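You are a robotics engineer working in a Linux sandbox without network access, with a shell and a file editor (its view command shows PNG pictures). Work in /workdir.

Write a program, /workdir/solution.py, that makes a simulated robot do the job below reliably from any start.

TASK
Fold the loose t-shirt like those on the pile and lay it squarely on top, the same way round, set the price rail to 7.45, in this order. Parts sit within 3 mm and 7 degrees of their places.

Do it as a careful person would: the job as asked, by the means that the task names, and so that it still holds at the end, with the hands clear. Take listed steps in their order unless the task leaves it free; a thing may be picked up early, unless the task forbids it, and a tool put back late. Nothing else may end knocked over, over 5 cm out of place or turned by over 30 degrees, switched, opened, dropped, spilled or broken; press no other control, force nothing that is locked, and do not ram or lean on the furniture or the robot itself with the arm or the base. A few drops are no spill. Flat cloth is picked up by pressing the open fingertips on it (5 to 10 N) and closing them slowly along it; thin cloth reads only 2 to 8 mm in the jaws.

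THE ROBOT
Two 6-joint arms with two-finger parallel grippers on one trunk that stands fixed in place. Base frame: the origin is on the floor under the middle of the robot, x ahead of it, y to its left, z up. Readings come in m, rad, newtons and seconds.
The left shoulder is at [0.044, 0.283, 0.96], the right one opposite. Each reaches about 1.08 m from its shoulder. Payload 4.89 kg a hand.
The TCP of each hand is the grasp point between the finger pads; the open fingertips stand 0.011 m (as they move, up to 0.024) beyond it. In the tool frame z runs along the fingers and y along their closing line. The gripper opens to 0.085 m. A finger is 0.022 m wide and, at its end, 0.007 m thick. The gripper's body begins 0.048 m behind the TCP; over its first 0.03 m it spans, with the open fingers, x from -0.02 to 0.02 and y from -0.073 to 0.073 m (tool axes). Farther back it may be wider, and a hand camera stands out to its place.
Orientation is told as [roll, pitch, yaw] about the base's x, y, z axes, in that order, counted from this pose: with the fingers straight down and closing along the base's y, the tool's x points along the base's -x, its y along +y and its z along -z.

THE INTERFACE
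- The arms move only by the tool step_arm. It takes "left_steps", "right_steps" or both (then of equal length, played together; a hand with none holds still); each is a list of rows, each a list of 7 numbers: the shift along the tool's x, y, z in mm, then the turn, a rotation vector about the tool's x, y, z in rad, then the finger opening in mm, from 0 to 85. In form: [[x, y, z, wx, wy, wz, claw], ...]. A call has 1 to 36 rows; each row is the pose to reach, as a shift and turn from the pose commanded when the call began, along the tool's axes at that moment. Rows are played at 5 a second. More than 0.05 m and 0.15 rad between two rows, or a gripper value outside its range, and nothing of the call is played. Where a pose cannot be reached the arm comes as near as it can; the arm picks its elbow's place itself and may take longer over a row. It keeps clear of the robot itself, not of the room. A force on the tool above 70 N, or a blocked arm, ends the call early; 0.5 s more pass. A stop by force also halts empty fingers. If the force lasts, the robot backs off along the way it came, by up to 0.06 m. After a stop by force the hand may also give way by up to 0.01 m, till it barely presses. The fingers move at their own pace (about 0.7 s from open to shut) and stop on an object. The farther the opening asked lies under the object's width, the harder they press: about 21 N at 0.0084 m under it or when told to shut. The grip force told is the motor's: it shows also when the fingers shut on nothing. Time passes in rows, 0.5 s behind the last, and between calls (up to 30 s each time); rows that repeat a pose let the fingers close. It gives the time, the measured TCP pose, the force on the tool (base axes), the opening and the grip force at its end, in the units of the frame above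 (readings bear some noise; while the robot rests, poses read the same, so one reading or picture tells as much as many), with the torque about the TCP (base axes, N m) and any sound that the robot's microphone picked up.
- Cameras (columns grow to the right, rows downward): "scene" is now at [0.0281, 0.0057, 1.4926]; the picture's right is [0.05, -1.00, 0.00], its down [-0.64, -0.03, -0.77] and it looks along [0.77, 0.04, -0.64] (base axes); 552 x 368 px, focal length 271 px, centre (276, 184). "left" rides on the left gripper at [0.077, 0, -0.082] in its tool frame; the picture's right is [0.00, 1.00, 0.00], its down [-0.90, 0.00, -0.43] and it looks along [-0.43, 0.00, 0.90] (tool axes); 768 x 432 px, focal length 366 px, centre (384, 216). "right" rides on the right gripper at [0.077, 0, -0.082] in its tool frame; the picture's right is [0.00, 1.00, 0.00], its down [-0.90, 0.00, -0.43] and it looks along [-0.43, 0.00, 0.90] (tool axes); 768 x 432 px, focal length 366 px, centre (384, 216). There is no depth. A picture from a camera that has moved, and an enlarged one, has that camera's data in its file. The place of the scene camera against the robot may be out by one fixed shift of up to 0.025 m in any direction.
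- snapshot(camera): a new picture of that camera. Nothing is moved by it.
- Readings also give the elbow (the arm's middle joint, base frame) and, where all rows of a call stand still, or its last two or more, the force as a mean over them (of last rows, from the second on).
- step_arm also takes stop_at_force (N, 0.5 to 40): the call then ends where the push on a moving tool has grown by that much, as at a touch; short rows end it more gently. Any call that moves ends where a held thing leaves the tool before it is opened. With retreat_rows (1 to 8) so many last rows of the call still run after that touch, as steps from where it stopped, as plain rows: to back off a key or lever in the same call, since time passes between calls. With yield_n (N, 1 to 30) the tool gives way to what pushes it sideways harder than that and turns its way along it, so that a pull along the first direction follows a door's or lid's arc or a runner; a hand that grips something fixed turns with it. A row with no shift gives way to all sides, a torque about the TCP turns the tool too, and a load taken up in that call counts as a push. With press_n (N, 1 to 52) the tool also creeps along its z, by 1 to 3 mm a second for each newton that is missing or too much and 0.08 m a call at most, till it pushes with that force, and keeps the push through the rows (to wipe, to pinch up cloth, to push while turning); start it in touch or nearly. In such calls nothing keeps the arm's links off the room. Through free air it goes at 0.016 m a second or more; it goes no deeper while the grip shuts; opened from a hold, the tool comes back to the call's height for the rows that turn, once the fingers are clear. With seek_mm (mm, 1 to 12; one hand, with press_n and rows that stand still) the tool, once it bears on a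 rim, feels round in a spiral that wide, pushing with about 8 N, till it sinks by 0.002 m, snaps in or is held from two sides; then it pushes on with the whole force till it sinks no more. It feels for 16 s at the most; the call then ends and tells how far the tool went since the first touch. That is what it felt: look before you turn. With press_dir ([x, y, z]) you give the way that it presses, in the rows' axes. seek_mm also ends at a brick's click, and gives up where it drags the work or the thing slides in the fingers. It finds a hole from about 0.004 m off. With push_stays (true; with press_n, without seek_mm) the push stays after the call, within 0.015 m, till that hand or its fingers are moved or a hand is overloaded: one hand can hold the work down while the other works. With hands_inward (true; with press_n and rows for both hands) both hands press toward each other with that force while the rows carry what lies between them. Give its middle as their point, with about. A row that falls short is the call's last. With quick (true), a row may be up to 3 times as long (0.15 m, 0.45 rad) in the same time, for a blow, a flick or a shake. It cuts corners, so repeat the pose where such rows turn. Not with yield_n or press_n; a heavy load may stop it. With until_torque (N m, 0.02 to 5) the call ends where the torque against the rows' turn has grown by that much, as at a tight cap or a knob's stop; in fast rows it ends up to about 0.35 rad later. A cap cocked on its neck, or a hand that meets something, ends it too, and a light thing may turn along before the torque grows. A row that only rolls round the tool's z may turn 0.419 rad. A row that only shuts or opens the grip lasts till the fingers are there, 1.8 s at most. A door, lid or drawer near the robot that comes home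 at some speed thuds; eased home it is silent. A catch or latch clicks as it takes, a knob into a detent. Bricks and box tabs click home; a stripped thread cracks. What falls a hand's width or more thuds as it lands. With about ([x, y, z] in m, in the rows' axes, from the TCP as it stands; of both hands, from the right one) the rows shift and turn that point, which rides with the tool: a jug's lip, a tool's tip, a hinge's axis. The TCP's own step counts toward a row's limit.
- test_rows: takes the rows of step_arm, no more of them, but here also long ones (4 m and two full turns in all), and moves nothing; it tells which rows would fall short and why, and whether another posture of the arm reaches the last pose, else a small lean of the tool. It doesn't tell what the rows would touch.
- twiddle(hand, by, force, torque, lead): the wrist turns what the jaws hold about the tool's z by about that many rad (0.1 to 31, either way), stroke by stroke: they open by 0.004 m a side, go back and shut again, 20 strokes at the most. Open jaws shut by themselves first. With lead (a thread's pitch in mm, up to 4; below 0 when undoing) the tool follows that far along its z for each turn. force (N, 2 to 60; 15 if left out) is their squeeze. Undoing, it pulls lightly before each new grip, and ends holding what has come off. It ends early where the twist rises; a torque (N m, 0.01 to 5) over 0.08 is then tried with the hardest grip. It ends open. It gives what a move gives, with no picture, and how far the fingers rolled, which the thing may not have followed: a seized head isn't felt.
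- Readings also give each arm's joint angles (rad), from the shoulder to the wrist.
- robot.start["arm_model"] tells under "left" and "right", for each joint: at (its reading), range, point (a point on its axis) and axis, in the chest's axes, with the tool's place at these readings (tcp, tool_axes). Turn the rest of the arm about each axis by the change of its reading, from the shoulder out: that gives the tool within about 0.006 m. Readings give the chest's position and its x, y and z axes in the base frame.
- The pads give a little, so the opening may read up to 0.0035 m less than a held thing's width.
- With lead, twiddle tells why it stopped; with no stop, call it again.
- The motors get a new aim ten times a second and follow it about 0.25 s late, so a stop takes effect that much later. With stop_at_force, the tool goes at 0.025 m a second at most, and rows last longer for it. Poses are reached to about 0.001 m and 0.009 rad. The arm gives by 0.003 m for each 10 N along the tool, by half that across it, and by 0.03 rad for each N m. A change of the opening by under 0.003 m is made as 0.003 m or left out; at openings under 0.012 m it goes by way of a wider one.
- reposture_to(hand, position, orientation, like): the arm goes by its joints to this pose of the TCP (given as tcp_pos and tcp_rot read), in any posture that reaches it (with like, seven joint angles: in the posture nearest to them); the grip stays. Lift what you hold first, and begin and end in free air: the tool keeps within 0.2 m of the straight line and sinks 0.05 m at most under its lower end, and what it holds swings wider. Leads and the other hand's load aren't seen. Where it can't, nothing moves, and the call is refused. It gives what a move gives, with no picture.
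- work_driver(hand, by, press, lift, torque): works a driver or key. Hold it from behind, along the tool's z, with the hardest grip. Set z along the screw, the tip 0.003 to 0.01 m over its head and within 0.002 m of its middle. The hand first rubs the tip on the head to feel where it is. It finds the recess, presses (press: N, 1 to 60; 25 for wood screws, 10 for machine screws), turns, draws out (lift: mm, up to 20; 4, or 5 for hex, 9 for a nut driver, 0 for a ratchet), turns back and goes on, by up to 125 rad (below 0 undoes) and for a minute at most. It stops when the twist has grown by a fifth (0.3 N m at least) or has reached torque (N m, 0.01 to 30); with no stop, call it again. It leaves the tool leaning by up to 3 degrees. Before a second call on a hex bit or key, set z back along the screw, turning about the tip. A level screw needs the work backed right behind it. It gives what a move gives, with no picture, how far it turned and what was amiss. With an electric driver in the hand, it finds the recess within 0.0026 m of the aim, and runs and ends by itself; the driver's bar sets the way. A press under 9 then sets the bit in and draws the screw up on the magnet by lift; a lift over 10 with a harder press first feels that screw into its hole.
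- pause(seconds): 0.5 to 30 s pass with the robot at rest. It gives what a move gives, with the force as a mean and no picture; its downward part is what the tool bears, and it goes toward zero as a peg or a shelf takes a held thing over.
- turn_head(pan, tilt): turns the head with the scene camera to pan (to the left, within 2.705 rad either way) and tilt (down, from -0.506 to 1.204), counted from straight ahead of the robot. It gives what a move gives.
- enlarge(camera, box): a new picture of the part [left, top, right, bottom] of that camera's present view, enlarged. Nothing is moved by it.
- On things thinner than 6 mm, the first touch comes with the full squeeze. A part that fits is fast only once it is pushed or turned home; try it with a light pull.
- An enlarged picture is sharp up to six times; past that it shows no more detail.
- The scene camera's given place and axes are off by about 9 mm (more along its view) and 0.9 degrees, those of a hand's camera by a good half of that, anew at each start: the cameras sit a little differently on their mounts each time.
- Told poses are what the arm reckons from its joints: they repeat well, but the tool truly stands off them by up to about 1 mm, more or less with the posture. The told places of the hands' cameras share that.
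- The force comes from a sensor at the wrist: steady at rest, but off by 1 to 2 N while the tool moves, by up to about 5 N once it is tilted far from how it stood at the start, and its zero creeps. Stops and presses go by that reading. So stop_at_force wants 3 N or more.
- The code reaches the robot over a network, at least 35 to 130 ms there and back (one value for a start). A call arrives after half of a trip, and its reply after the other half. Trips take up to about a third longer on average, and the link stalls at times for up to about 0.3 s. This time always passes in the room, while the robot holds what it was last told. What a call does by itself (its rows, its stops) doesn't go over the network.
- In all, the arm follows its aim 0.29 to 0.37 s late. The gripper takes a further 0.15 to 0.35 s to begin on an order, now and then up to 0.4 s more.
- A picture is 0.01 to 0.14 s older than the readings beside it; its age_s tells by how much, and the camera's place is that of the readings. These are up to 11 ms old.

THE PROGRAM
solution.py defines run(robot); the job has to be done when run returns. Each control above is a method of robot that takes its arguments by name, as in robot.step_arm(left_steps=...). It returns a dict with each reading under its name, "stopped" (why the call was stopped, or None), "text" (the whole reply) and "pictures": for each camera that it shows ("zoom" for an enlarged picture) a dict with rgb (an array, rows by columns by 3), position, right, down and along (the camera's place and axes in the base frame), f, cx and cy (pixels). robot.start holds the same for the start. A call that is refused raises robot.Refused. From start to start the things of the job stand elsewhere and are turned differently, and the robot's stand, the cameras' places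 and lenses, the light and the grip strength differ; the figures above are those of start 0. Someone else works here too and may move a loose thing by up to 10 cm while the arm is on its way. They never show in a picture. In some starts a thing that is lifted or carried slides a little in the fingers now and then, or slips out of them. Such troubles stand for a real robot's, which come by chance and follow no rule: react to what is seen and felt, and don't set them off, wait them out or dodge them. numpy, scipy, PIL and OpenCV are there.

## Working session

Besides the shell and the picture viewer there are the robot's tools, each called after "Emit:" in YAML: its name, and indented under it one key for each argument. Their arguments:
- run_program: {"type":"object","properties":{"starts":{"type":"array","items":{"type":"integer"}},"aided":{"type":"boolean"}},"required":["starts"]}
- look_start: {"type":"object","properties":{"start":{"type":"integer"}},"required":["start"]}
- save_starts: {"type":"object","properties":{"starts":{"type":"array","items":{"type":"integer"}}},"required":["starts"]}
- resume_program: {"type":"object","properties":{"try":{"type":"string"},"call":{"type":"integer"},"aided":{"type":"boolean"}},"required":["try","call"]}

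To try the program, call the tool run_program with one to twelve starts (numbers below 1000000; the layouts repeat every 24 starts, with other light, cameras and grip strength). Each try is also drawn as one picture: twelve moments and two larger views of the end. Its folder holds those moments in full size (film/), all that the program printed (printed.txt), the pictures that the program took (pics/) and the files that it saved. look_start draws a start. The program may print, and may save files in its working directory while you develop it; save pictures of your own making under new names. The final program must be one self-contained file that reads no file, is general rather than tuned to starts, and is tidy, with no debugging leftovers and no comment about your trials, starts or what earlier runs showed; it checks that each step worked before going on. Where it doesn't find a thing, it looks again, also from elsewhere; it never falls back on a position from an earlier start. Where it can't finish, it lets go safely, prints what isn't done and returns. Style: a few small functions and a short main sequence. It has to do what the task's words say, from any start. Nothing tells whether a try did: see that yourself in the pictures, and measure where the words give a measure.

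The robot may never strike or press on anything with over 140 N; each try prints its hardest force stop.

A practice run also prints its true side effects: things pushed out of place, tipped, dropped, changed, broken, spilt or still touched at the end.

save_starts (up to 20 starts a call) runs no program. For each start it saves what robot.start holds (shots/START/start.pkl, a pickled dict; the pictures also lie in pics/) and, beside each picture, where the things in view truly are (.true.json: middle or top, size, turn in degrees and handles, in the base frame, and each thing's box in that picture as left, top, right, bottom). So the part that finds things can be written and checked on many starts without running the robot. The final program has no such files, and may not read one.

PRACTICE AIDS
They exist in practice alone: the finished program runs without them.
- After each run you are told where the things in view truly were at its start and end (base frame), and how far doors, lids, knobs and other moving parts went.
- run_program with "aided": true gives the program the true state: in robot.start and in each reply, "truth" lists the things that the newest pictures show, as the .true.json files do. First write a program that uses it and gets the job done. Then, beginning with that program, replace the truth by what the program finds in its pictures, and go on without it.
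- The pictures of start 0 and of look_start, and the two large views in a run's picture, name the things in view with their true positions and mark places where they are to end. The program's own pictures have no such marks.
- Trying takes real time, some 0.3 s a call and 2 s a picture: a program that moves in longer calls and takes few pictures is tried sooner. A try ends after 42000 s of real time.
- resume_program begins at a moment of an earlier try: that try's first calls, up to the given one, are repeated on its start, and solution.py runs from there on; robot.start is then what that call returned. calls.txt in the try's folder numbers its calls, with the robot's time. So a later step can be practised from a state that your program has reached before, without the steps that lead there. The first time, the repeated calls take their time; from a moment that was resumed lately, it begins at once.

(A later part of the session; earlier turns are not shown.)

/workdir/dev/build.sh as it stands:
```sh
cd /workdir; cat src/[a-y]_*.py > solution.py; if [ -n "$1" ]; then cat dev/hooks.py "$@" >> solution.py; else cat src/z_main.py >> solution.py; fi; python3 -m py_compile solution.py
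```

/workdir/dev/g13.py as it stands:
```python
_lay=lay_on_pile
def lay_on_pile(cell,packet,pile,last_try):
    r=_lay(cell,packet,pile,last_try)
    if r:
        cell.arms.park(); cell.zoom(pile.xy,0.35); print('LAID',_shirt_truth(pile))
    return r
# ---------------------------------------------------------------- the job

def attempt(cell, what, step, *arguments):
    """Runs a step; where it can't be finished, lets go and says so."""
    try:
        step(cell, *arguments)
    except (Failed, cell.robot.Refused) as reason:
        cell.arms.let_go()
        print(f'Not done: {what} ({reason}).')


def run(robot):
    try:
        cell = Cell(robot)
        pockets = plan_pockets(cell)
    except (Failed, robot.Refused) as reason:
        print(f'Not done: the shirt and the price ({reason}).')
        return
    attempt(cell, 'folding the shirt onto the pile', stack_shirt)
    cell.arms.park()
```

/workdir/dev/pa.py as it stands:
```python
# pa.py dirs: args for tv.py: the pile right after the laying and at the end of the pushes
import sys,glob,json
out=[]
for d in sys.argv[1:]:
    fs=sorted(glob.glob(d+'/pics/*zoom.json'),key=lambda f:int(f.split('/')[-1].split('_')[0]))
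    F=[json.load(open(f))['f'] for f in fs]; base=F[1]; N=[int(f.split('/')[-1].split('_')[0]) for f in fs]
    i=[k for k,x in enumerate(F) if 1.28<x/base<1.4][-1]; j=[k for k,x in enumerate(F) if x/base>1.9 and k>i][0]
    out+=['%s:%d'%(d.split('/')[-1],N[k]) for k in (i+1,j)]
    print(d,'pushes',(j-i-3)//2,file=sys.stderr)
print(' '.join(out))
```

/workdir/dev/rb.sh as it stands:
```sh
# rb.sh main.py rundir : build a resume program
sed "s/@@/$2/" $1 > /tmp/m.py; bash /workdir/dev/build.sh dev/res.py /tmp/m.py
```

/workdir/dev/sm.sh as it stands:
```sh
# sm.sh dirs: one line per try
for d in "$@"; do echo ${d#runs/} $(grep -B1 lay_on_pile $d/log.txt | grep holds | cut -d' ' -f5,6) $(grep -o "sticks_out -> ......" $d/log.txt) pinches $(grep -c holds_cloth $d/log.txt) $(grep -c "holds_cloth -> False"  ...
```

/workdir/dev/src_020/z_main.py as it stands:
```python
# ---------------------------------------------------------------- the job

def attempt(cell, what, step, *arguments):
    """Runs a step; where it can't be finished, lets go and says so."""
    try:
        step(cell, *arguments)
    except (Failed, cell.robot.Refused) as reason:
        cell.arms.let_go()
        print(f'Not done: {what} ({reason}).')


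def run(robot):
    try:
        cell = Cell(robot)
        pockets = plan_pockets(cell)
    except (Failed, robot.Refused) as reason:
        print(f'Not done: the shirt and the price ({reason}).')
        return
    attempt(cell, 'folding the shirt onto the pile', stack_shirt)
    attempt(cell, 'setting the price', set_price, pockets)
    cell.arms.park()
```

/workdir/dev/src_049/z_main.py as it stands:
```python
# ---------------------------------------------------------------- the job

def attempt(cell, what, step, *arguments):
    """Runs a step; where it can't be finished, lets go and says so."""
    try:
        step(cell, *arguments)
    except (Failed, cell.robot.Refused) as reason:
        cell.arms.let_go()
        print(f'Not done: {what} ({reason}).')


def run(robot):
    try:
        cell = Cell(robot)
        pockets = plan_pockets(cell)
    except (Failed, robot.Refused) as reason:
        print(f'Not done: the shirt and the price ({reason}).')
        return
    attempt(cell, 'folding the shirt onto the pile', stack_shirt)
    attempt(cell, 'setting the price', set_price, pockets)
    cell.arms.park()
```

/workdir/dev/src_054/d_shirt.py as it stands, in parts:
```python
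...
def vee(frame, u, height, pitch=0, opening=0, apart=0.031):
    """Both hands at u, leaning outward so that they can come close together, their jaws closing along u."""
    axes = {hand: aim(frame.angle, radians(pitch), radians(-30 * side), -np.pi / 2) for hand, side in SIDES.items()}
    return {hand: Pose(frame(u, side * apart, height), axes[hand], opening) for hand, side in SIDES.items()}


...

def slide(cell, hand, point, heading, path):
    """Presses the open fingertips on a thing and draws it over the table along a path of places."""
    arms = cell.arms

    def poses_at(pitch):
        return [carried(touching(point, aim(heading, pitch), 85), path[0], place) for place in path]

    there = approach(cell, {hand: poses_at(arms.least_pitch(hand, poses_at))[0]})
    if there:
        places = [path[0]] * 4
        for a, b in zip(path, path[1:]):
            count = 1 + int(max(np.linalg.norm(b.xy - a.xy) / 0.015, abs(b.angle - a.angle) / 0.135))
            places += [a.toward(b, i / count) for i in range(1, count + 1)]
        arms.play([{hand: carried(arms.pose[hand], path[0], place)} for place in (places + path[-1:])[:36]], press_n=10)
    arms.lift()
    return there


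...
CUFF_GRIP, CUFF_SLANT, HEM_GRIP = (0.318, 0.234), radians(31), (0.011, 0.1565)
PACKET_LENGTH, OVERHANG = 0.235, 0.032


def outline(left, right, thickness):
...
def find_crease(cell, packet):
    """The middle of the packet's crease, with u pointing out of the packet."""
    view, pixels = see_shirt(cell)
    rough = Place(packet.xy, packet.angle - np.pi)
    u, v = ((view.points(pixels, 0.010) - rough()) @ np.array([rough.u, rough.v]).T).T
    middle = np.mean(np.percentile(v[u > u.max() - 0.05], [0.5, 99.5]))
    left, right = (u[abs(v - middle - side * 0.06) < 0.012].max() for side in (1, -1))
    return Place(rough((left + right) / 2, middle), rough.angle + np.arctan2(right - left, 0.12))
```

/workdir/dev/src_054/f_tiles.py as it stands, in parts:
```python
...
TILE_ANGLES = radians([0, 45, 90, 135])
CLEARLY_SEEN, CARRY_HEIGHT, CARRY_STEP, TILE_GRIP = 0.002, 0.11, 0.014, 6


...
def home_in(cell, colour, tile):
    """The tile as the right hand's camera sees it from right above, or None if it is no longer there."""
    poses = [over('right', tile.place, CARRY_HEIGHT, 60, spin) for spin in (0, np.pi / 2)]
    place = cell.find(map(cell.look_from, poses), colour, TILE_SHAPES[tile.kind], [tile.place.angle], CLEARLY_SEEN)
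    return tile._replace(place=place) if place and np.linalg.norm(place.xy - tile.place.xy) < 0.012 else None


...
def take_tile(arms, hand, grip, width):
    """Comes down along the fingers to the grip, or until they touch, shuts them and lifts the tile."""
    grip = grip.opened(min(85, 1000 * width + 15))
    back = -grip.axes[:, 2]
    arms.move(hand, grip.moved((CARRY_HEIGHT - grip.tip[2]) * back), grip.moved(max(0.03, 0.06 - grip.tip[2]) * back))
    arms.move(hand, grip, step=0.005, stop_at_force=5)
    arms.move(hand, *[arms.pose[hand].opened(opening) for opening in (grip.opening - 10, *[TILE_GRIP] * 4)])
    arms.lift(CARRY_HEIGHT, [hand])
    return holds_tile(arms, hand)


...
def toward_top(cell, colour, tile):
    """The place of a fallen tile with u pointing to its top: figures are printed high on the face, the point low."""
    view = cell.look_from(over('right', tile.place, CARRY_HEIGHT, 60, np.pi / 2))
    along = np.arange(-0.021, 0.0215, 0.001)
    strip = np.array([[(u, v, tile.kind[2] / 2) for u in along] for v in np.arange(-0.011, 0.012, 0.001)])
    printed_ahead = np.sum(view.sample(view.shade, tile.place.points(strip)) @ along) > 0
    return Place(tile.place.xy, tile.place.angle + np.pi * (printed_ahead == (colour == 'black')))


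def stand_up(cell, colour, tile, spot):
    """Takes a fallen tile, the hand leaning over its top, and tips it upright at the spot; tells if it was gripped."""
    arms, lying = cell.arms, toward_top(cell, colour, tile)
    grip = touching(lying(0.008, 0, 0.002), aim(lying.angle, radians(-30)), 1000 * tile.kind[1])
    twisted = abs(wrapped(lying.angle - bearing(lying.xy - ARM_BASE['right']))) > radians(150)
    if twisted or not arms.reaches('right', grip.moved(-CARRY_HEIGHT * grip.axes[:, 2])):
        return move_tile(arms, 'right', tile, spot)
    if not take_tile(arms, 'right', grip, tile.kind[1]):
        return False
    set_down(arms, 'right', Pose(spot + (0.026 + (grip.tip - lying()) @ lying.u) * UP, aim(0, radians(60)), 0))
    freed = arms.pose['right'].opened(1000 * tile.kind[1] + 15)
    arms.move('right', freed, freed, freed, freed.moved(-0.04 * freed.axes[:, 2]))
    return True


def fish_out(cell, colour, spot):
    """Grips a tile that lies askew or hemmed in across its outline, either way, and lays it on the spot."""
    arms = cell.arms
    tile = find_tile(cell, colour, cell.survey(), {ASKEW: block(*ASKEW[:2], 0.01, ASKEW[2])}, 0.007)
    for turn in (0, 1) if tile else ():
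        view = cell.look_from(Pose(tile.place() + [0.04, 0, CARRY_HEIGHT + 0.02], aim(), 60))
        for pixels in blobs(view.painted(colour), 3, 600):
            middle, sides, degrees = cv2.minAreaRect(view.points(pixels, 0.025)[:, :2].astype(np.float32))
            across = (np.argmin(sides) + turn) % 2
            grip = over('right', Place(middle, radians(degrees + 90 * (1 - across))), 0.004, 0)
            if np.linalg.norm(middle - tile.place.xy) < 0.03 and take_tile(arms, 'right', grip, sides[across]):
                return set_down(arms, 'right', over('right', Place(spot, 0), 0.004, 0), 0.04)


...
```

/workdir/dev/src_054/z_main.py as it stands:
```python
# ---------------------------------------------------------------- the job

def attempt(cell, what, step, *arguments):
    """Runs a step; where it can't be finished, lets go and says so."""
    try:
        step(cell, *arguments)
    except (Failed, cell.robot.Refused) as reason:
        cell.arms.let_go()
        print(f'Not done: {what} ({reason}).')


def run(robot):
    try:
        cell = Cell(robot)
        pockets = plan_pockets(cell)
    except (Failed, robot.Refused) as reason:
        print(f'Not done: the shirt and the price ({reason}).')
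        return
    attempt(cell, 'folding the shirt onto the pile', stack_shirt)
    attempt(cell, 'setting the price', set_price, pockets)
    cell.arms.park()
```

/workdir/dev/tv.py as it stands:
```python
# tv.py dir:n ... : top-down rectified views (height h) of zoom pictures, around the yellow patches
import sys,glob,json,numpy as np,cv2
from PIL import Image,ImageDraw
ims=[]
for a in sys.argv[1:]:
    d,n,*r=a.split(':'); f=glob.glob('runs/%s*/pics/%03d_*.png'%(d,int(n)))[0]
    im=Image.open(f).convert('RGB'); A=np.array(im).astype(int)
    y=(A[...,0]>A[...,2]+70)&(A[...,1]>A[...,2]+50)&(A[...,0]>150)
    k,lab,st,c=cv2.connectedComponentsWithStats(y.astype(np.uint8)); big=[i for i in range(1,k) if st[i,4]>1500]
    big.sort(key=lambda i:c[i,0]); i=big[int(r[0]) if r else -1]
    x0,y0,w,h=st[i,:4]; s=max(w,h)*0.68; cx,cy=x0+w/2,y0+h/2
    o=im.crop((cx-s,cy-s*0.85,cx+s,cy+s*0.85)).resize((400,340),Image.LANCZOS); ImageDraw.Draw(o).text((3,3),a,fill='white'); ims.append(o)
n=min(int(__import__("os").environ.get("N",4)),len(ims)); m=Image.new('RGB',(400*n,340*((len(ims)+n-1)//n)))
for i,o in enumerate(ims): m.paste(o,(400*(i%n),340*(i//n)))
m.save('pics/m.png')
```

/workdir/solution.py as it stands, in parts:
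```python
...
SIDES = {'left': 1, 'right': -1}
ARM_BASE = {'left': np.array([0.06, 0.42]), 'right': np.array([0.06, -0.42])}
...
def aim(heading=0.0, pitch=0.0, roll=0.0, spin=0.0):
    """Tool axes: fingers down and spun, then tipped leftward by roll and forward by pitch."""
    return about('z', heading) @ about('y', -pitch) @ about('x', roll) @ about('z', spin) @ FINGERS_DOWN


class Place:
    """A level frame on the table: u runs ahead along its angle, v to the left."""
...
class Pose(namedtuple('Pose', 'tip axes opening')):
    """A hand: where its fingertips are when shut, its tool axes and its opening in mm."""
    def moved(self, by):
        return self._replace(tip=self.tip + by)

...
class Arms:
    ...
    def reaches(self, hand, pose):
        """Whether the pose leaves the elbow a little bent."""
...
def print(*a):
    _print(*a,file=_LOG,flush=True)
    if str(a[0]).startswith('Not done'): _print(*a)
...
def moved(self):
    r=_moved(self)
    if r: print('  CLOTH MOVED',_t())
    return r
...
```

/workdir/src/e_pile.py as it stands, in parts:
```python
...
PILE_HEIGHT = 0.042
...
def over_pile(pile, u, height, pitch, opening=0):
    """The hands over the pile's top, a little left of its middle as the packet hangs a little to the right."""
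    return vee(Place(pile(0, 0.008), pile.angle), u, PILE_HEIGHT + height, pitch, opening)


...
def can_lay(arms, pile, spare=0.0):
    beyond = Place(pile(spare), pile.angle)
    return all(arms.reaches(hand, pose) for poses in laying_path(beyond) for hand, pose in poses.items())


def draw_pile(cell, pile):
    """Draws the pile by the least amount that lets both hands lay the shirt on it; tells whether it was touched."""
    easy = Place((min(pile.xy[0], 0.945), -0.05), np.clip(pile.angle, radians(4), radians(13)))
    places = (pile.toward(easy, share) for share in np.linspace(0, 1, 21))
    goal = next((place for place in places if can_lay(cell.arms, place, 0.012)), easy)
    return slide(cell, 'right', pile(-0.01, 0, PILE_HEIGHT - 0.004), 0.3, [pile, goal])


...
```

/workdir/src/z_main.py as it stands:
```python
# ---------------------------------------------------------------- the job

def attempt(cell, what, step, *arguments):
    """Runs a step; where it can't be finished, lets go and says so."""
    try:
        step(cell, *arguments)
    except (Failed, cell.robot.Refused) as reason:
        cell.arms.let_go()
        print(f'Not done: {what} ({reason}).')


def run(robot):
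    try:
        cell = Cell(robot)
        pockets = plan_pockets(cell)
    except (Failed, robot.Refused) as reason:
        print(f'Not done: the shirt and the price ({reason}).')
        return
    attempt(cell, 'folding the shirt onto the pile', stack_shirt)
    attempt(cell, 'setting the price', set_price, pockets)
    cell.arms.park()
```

View /workdir/pics/m.png

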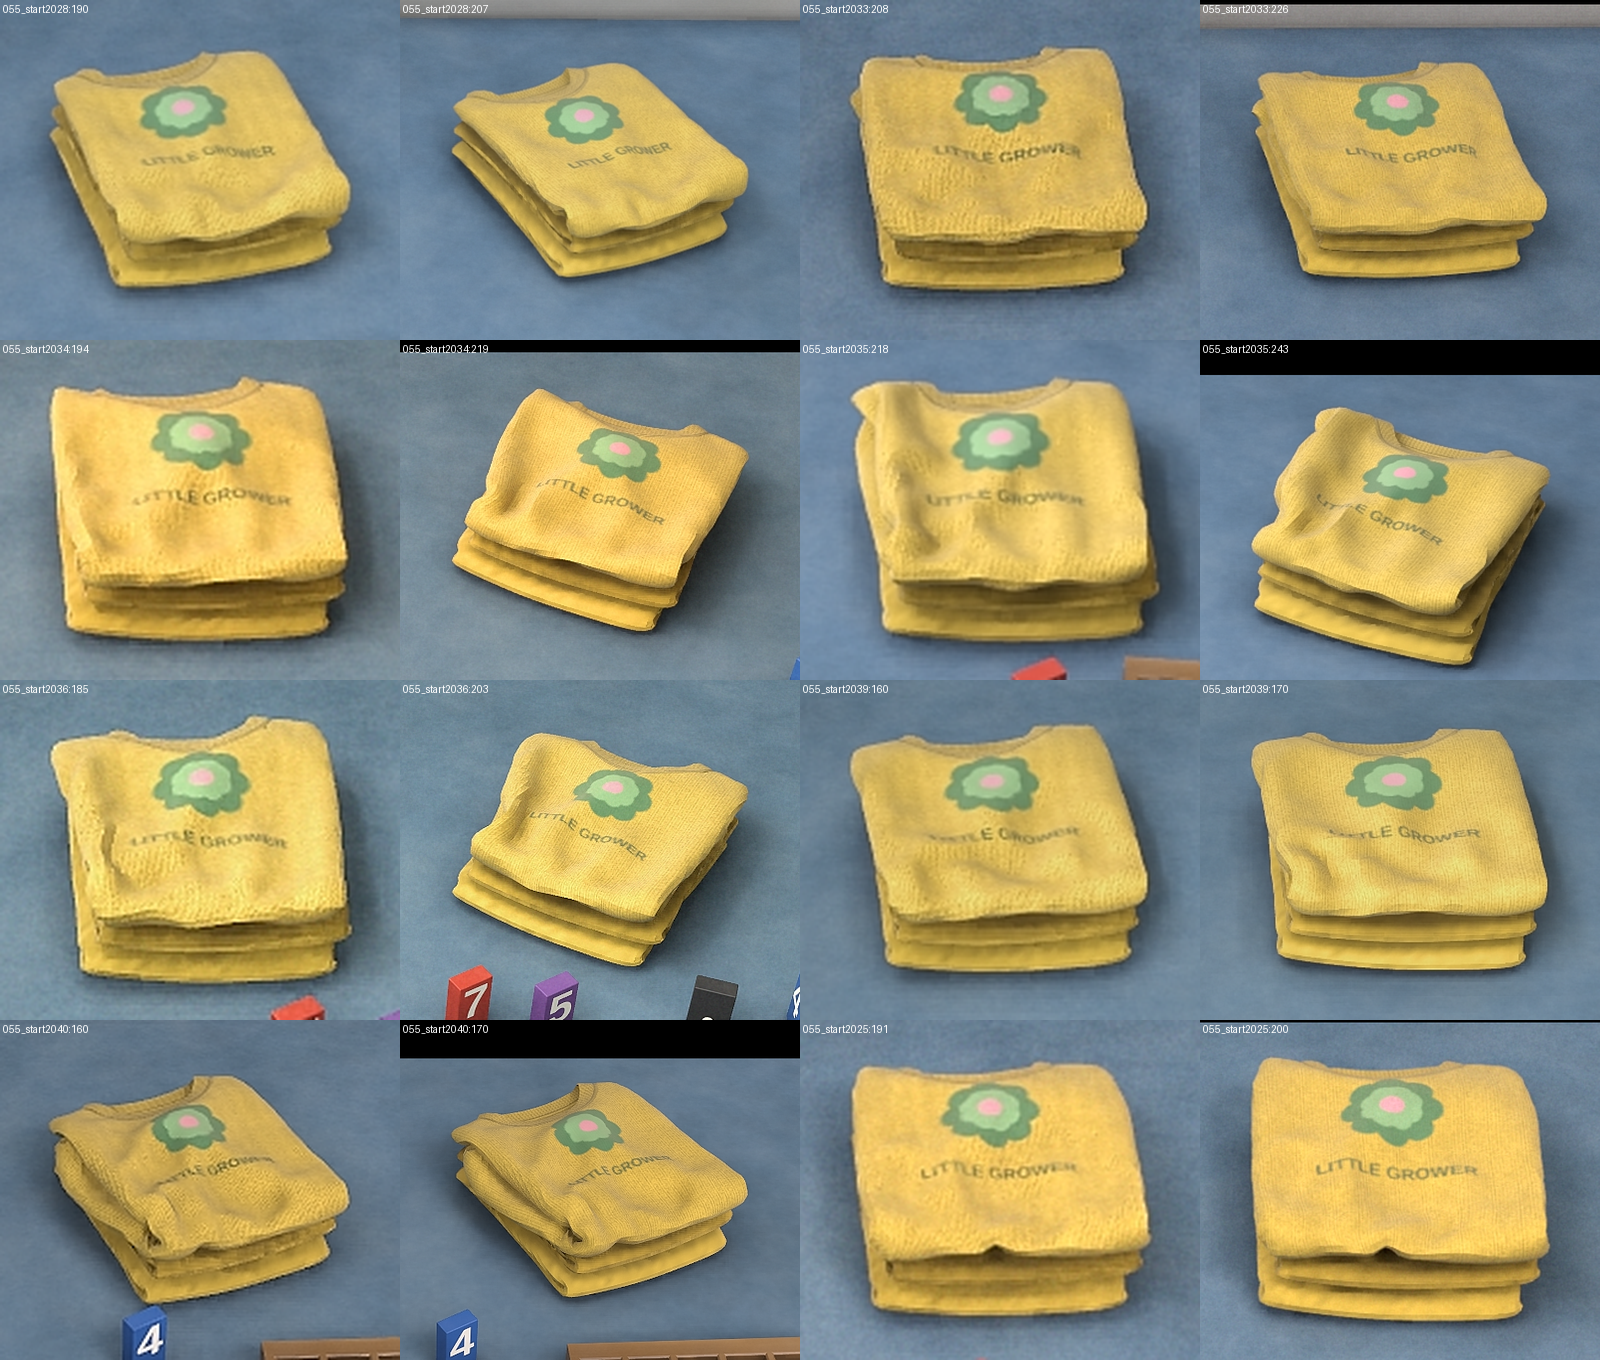

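```bash
cd /workdir && L=""; for d in runs/04[4-9]* runs/05[0-5]*; do n=${d##*start}; m=$((n%24)); if [ $m = 0 -o $m = 10 -o $m = 12 -o $m = 8 ]; then a=$(python3 dev/pa.py $d 2>/dev/null | cut -d' ' -f2); L="$L $a"; fi; done; echo $L; N=5 python3 dev/tv.py $L
```

```text
044_start1016:218 045_start1032:163 045_start1040:212 046_start1056:174 046_start1066:271 047_start1056:178 047_start1066:282 050_start2000:222 050_start2002:297 050_start2004:203 052_start1056:164 052_start2000:219 052_start2002:265 053_start1018:270 053_start2002:268 054_start2016:168 055_start2028:207 055_start2040:170
```

View /workdir/pics/m.png

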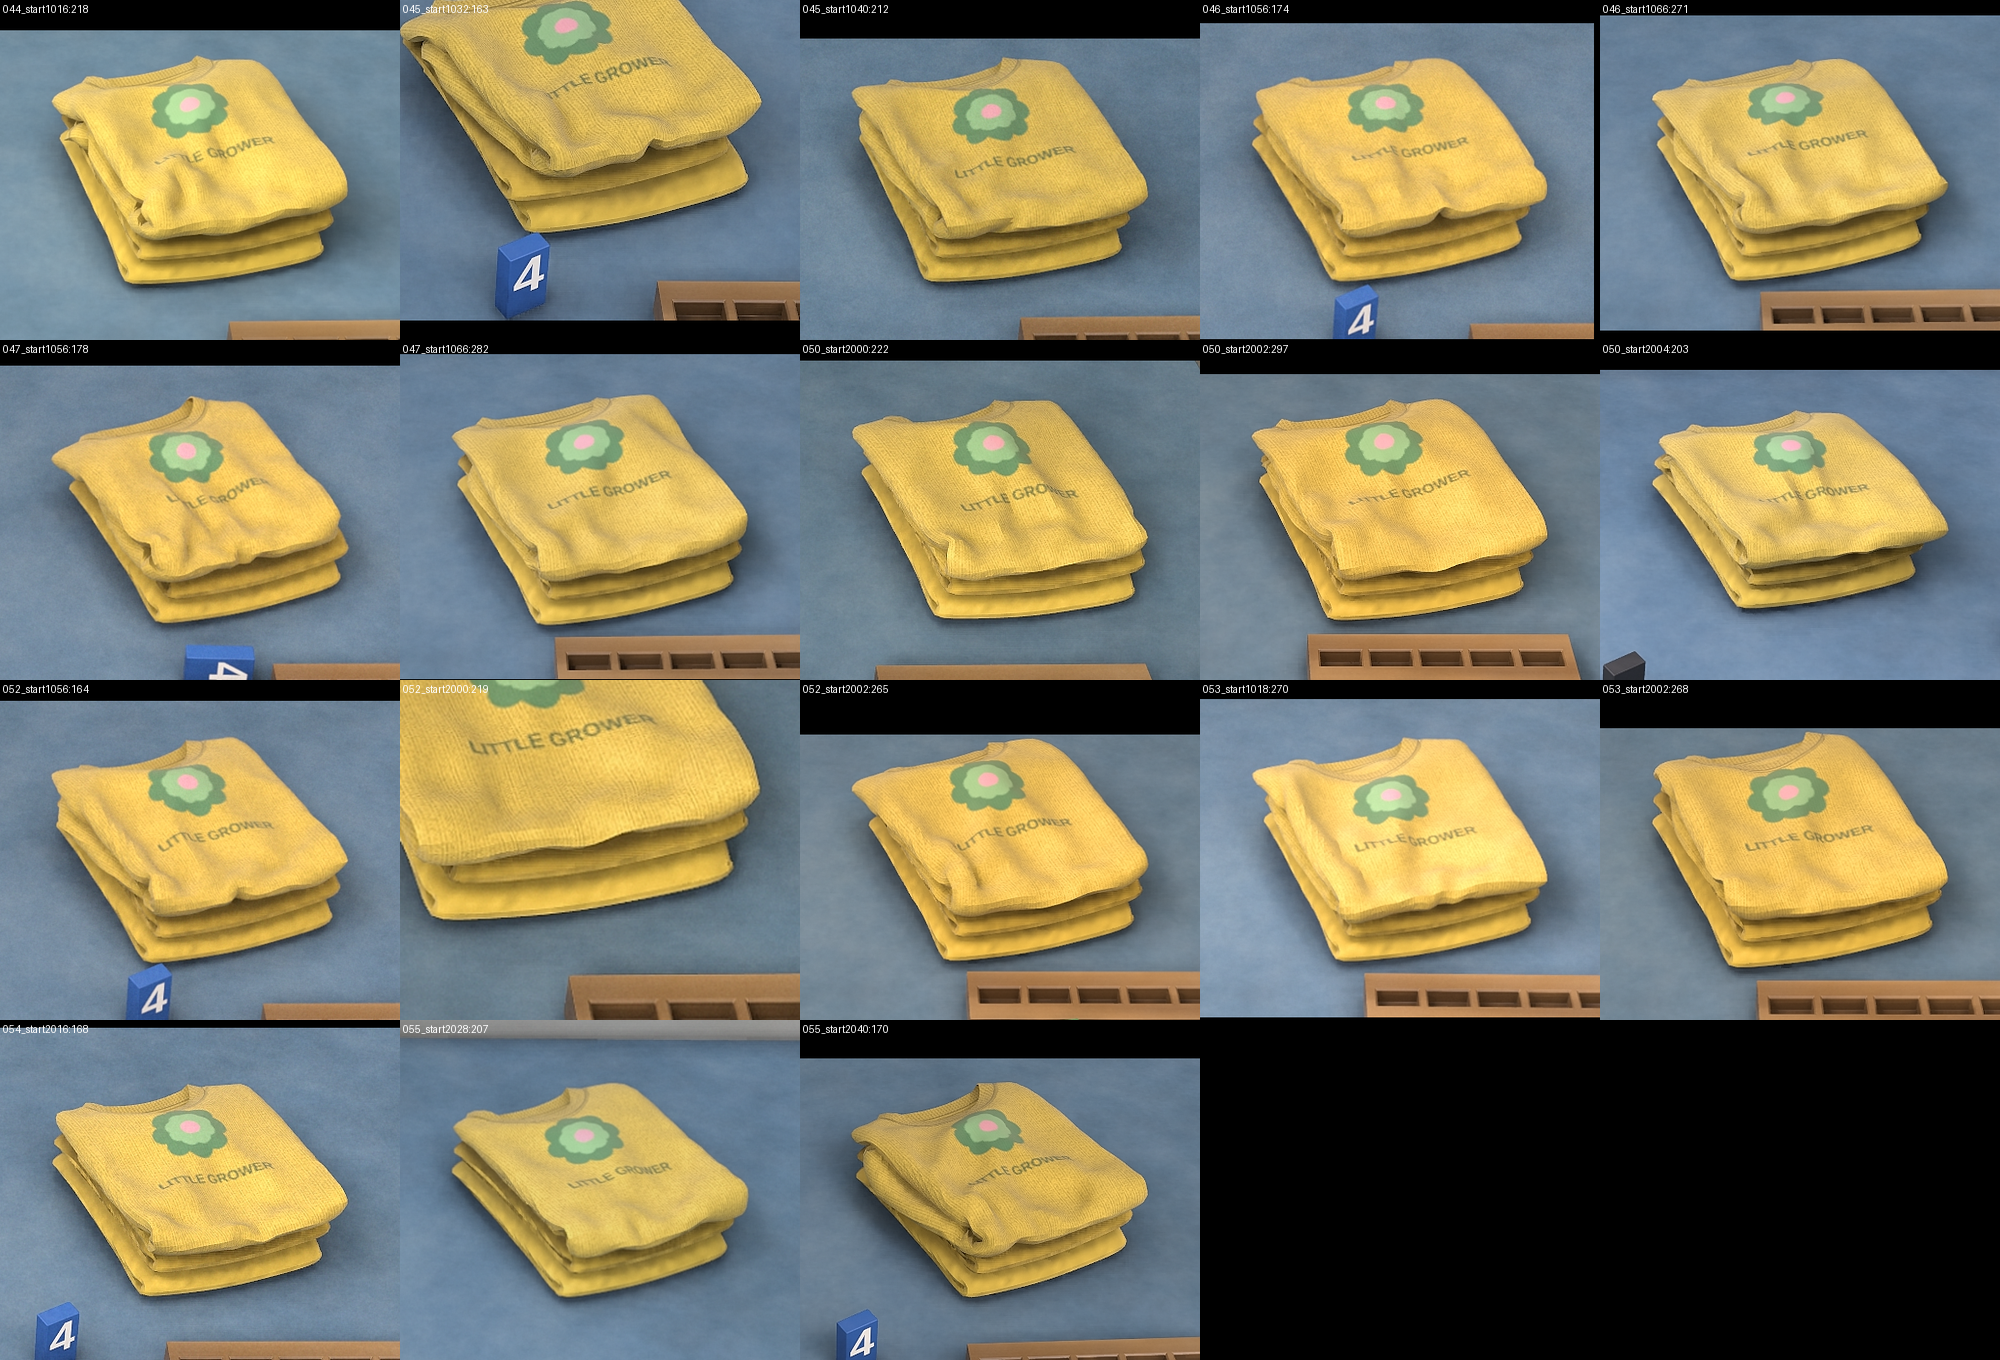

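```bash
cd /workdir && grep -h -A1 "^find_crease" runs/04[6-9]*/log.txt runs/05[0-3]*/log.txt | grep true | sed 's/ z .*//' ; grep -h -A3 "^find_crease" runs/053*/log.txt | grep holds | tr '\n' ';' | sed 's/holds_cloth -> //g'
```

```text
      true corners [[-16, -105], [-11, 85], [-215, 66], [-208, -110]] own [[-210, 7], [-207, -45], [-150, -21], [-137, -7]] neck [-216, -13]
      true corners [[-18, -96], [-13, 84], [-217, 77], [-213, -102]] own [[-209, 23], [-211, -38], [-155, -13], [-140, 0]] neck [-221, -3]
      true corners [[-9, -93], [-13, 87], [-212, 70], [-210, -94]] own [[-203, -4], [-209, -36], [-151, -24], [-146, -5]] neck [-212, -7]
      true corners [[-8, -93], [-13, 90], [-223, 75], [-217, -96]] own [[-197, 6], [-195, -39], [-158, -13], [-143, -14]] neck [-225, -5]
      true corners [[-10, -101], [-14, 84], [-221, 56], [-205, -111]] own [[-212, 2], [-206, -39], [-147, -15], [-133, -25]] neck [-212, -25]
      true corners [[-18, -97], [-9, 84], [-216, 66], [-214, -98]] own [[-209, 14], [-210, -44], [-154, -20], [-128, -4]] neck [-216, -13]
      true corners [[-15, -92], [-23, 82], [-183, 95], [-182, -93]] own [[-155, 54], [-148, -56], [-161, -21], [-138, 7]] neck [-120, -4]
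      true corners [[-15, -95], [-22, 75], [-197, 84], [-196, -102]] own [[-182, 46], [-175, -62], [-165, -27], [-146, 2]] neck [-143, -12]
      true corners [[-21, -93], [-18, 81], [-198, 93], [-205, -95]] own [[-186, 54], [-189, -56], [-168, -20], [-150, 7]] neck [-158, -10]
      true corners [[-21, -91], [-19, 81], [-197, 98], [-208, -89]] own [[-191, 57], [-201, -55], [-171, -20], [-153, 8]] neck [-166, -8]
      true corners [[-16, -104], [-16, 87], [-208, 60], [-210, -102]] own [[-209, -3], [-204, -34], [-146, -9], [-125, 3]] neck [-202, -16]
      true corners [[-7, -98], [-15, 88], [-204, 79], [-209, -101]] own [[-211, 10], [-202, -35], [-156, -26], [-136, 2]] neck [-215, -10]
      true corners [[-14, -92], [-16, 80], [-204, 109], [-212, -96]] own [[-213, 75], [-210, -37], [-173, -27], [-162, 11]] neck [-207, -5]
      true corners [[-8, -94], [-17, 82], [-220, 61], [-203, -105]] own [[-211, -4], [-206, -44], [-148, -19], [-133, -6]] neck [-212, -7]
      true corners [[-10, -96], [-12, 86], [-219, 72], [-214, -107]] own [[-208, 17], [-195, -33], [-155, -1], [-143, -26]] neck [-223, -7]
      true corners [[-19, -98], [-15, 87], [-206, 81], [-210, -101]] own [[-215, 5], [-213, -33], [-157, -12], [-131, -13]] neck [-216, -4]
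      true corners [[-11, -98], [-15, 76], [-217, 65], [-209, -104]] own [[-216, 12], [-203, -46], [-157, -5], [-130, -27]] neck [-218, -15]
      true corners [[-9, -100], [-12, 85], [-212, 64], [-205, -112]] own [[-202, 5], [-207, -38], [-149, -12], [-133, -9]] neck [-210, -20]
      true corners [[-8, -98], [-13, 84], [-206, 77], [-201, -121]] own [[-203, 16], [-204, -32], [-151, -17], [-135, -11]] neck [-211, -29]
      true corners [[-24, -89], [-13, 85], [-211, 85], [-219, -86]] own [[-221, 20], [-209, -15], [-153, 7], [-142, -20]] neck [-220, 6]
      true corners [[-19, -97], [-12, 85], [-218, 78], [-207, -103]] own [[-214, 16], [-211, -26], [-145, 7], [-131, -29]] neck [-211, -4]
      true corners [[-16, -98], [-12, 90], [-217, 71], [-206, -105]] own [[-213, 18], [-202, -24], [-156, -6], [-131, -5]] neck [-213, -9]
      true corners [[-17, -98], [-7, 86], [-208, 81], [-212, -92]] own [[-208, 11], [-208, -35], [-145, -16], [-137, -10]] neck [-210, 4]
      true corners [[-25, -103], [-11, 81], [-221, 64], [-210, -105]] own [[-212, 4], [-212, -31], [-154, -14], [-138, -4]] neck [-211, -11]
      true corners [[-12, -97], [-7, 88], [-217, 89], [-208, -99]] own [[-213, 35], [-207, -19], [-155, -22], [-132, -4]] neck [-212, -13]
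      true corners [[-19, -96], [-13, 83], [-200, 85], [-213, -98]] own [[-218, 17], [-210, -23], [-148, 17], [-128, -22]] neck [-213, -3]
      true corners [[-10, -93], [-11, 87], [-217, 71], [-208, -95]] own [[-211, 11], [-209, -33], [-151, -7], [-132, -28]] neck [-213, -5]
True t=355 7.0 5.6 apart 0.0321;True t=355 7.0 5.6 apart 0.0321;True t=449 6.3 6.1 apart 0.0298;True t=449 6.3 6.1 apart 0.0298;True t=404 5.1 4.8 apart 0.0310;True t=404 5.1 4.8 apart 0.0310;True t=307 5.6 5.3 apart 0.0315;True t=307 5.6 5.3 apart 0.0315;True t=358 5.2 6.0 apart 0.0306;True t=358 5.2 6.0 apart 0.0306;True t=209 5.2 6.0 apart 0.0330;True t=209 5.2 6.0 apart 0.0330;True t=339 8.1 6.5 apart 0.0332;True t=339 8.1 6.5 apart 0.0332;True t=442 6.3 6.9 apart 0.0298;True t=442 6.3 6.9 apart 0.0298;
```

```bash
cd /workdir && python3 - <<'E'
import sys; sys.path.insert(0,'/workdir/dev'); from ed import *
d='src/d_shirt.py'; e='src/e_pile.py'; f='src/f_tiles.py'
sub(d,'def slide(cell, hand, point, heading, path):\n    """Presses the open fingertips on a thing and draws it over the table along a path of places."""',
 'def slide(cell, hand, point, heading, path, settle=4):\n    """Presses the open fingertips on a thing for so many rows, then draws it along a path of places."""')
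sub(d,'places = [path[0]] * 4','places = [path[0]] * settle')
sub(d,'    middle = np.mean(np.percentile(v[u > u.max() - 0.05], [0.5, 99.5]))\n','    middle = np.mean(np.percentile(v[u > u.max() - 0.05], [0.5, 99.5])) - SEEN_LEFTWARD\n')
sub(d,'PACKET_LENGTH, OVERHANG = 0.235, 0.032\n','PACKET_LENGTH, OVERHANG = 0.235, 0.032\nSEEN_LEFTWARD = 0.007  # seen from its right, the thick packet seems to lie this much further left\n')
sub(e,"0.3, [pile, goal])","0.3, [pile, goal], settle=11)")
sub(e,'''    """The hands over the pile's top, a little left of its middle as the packet hangs a little to the right."""
    return vee(Place(pile(0, 0.008), pile.angle), u, PILE_HEIGHT + height, pitch, opening)''','''    return vee(pile, u, PILE_HEIGHT + height, pitch, opening)''')
sub(f,'CLEARLY_SEEN, CARRY_HEIGHT, CARRY_STEP, TILE_GRIP = 0.002, 0.11, 0.014, 6\n','CLEARLY_SEEN, LOOK_HEIGHT, CARRY_STEP, TILE_GRIP = 0.002, 0.11, 0.014, 6\nCARRY_HEIGHT = 0.13  # a tile that has slid down to the fingertips still clears those in the rail\n')
sub(f,"tile.place, CARRY_HEIGHT, 60, spin)","tile.place, LOOK_HEIGHT, 60, spin)")
sub(f,"tile.place, CARRY_HEIGHT, 60, np.pi / 2)","tile.place, LOOK_HEIGHT, 60, np.pi / 2)")
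sub(f,"[0.04, 0, CARRY_HEIGHT + 0.02]","[0.04, 0, LOOK_HEIGHT + 0.02]")
sub(f,"grip.moved((CARRY_HEIGHT - grip.tip[2]) * back)","grip.moved((LOOK_HEIGHT - grip.tip[2]) * back)")
sub(f,"grip.moved(-CARRY_HEIGHT * grip.axes[:, 2])","grip.moved(-LOOK_HEIGHT * grip.axes[:, 2])")
E
bash dev/build.sh; grep -n "CARRY_HEIGHT\|LOOK_HEIGHT" solution.py | cut -c1-150; python3 - <<'E'
import importlib.util,numpy as np
spec=importlib.util.spec_from_file_location('s','/workdir/solution.py'); S=importlib.util.module_from_spec(spec); spec.loader.exec_module(S)
class A(S.Arms):
    def __init__(s): s.table=0.74
a=A()
for h in (0.11,0.13):
    for hand in S.SIDES:
        print(h,hand,max(r for r in np.arange(.7,1,.002) if a.reaches(hand,S.Pose(np.array([*(S.ARM_BASE[hand]+r*np.array([np.cos(.5),-S.SIDES[hand]*np.sin(.5)])),h]),S.aim(),0))))
for ang in (-5,0,4,8,13,20,25):
    print(ang,[ (round(y,2),max([round(x,3) for x in np.arange(.85,1.02,.002) if S.can_lay(a,S.Place((x,y),np.radians(ang)))] or [0]).item()) for y in np.arange(-.17,0.0,.03).tolist()])
E
```

```text
884:CLEARLY_SEEN, LOOK_HEIGHT, CARRY_STEP, TILE_GRIP = 0.002, 0.11, 0.014, 6
885:CARRY_HEIGHT = 0.13  # a tile that has slid down to the fingertips still clears those in the rail
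914:    poses = [over('right', tile.place, LOOK_HEIGHT, 60, spin) for spin in (0, np.pi / 2)]
927:    arms.move(hand, grip.moved((LOOK_HEIGHT - grip.tip[2]) * back), grip.moved(max(0.03, 0.06 - grip.tip[2]) * back))
930:    arms.lift(CARRY_HEIGHT, [hand])
941:    arms.lift(CARRY_HEIGHT, [hand])
942:    for height in (CARRY_HEIGHT - pose.tip[2], rim + 0.016):
979:            if arms.reaches('right', over('right', tile.place, CARRY_HEIGHT, 0)):
992:    view = cell.look_from(over('right', tile.place, LOOK_HEIGHT, 60, np.pi / 2))
1004:    if twisted or not arms.reaches('right', grip.moved(-LOOK_HEIGHT * grip.axes[:, 2])):
1019:        view = cell.look_from(Pose(tile.place() + [0.04, 0, LOOK_HEIGHT + 0.02], aim(), 60))
0.11 left 0.8920000000000001
0.11 right 0.8920000000000001
0.13 left 0.8880000000000001
0.13 right 0.8880000000000001
-5 [(-0.17, 0.888), (-0.14, 0.904), (-0.11, 0.92), (-0.08, 0.934), (-0.05, 0.946), (-0.02, 0.958)]
0 [(-0.17, 0.896), (-0.14, 0.914), (-0.11, 0.928), (-0.08, 0.944), (-0.05, 0.956), (-0.02, 0.968)]
4 [(-0.17, 0.902), (-0.14, 0.92), (-0.11, 0.936), (-0.08, 0.95), (-0.05, 0.962), (-0.02, 0.972)]
8 [(-0.17, 0.906), (-0.14, 0.924), (-0.11, 0.942), (-0.08, 0.956), (-0.05, 0.97), (-0.02, 0.964)]
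13 [(-0.17, 0.912), (-0.14, 0.93), (-0.11, 0.946), (-0.08, 0.962), (-0.05, 0.96), (-0.02, 0.952)]
20 [(-0.17, 0.914), (-0.14, 0.934), (-0.11, 0.952), (-0.08, 0.952), (-0.05, 0.944), (-0.02, 0.936)]
25 [(-0.17, 0.916), (-0.14, 0.936), (-0.11, 0.946), (-0.08, 0.94), (-0.05, 0.932), (-0.02, 0.924)]
```

```bash
cd /workdir && bash dev/build.sh dev/g13.py
```

```text
(no output)
```

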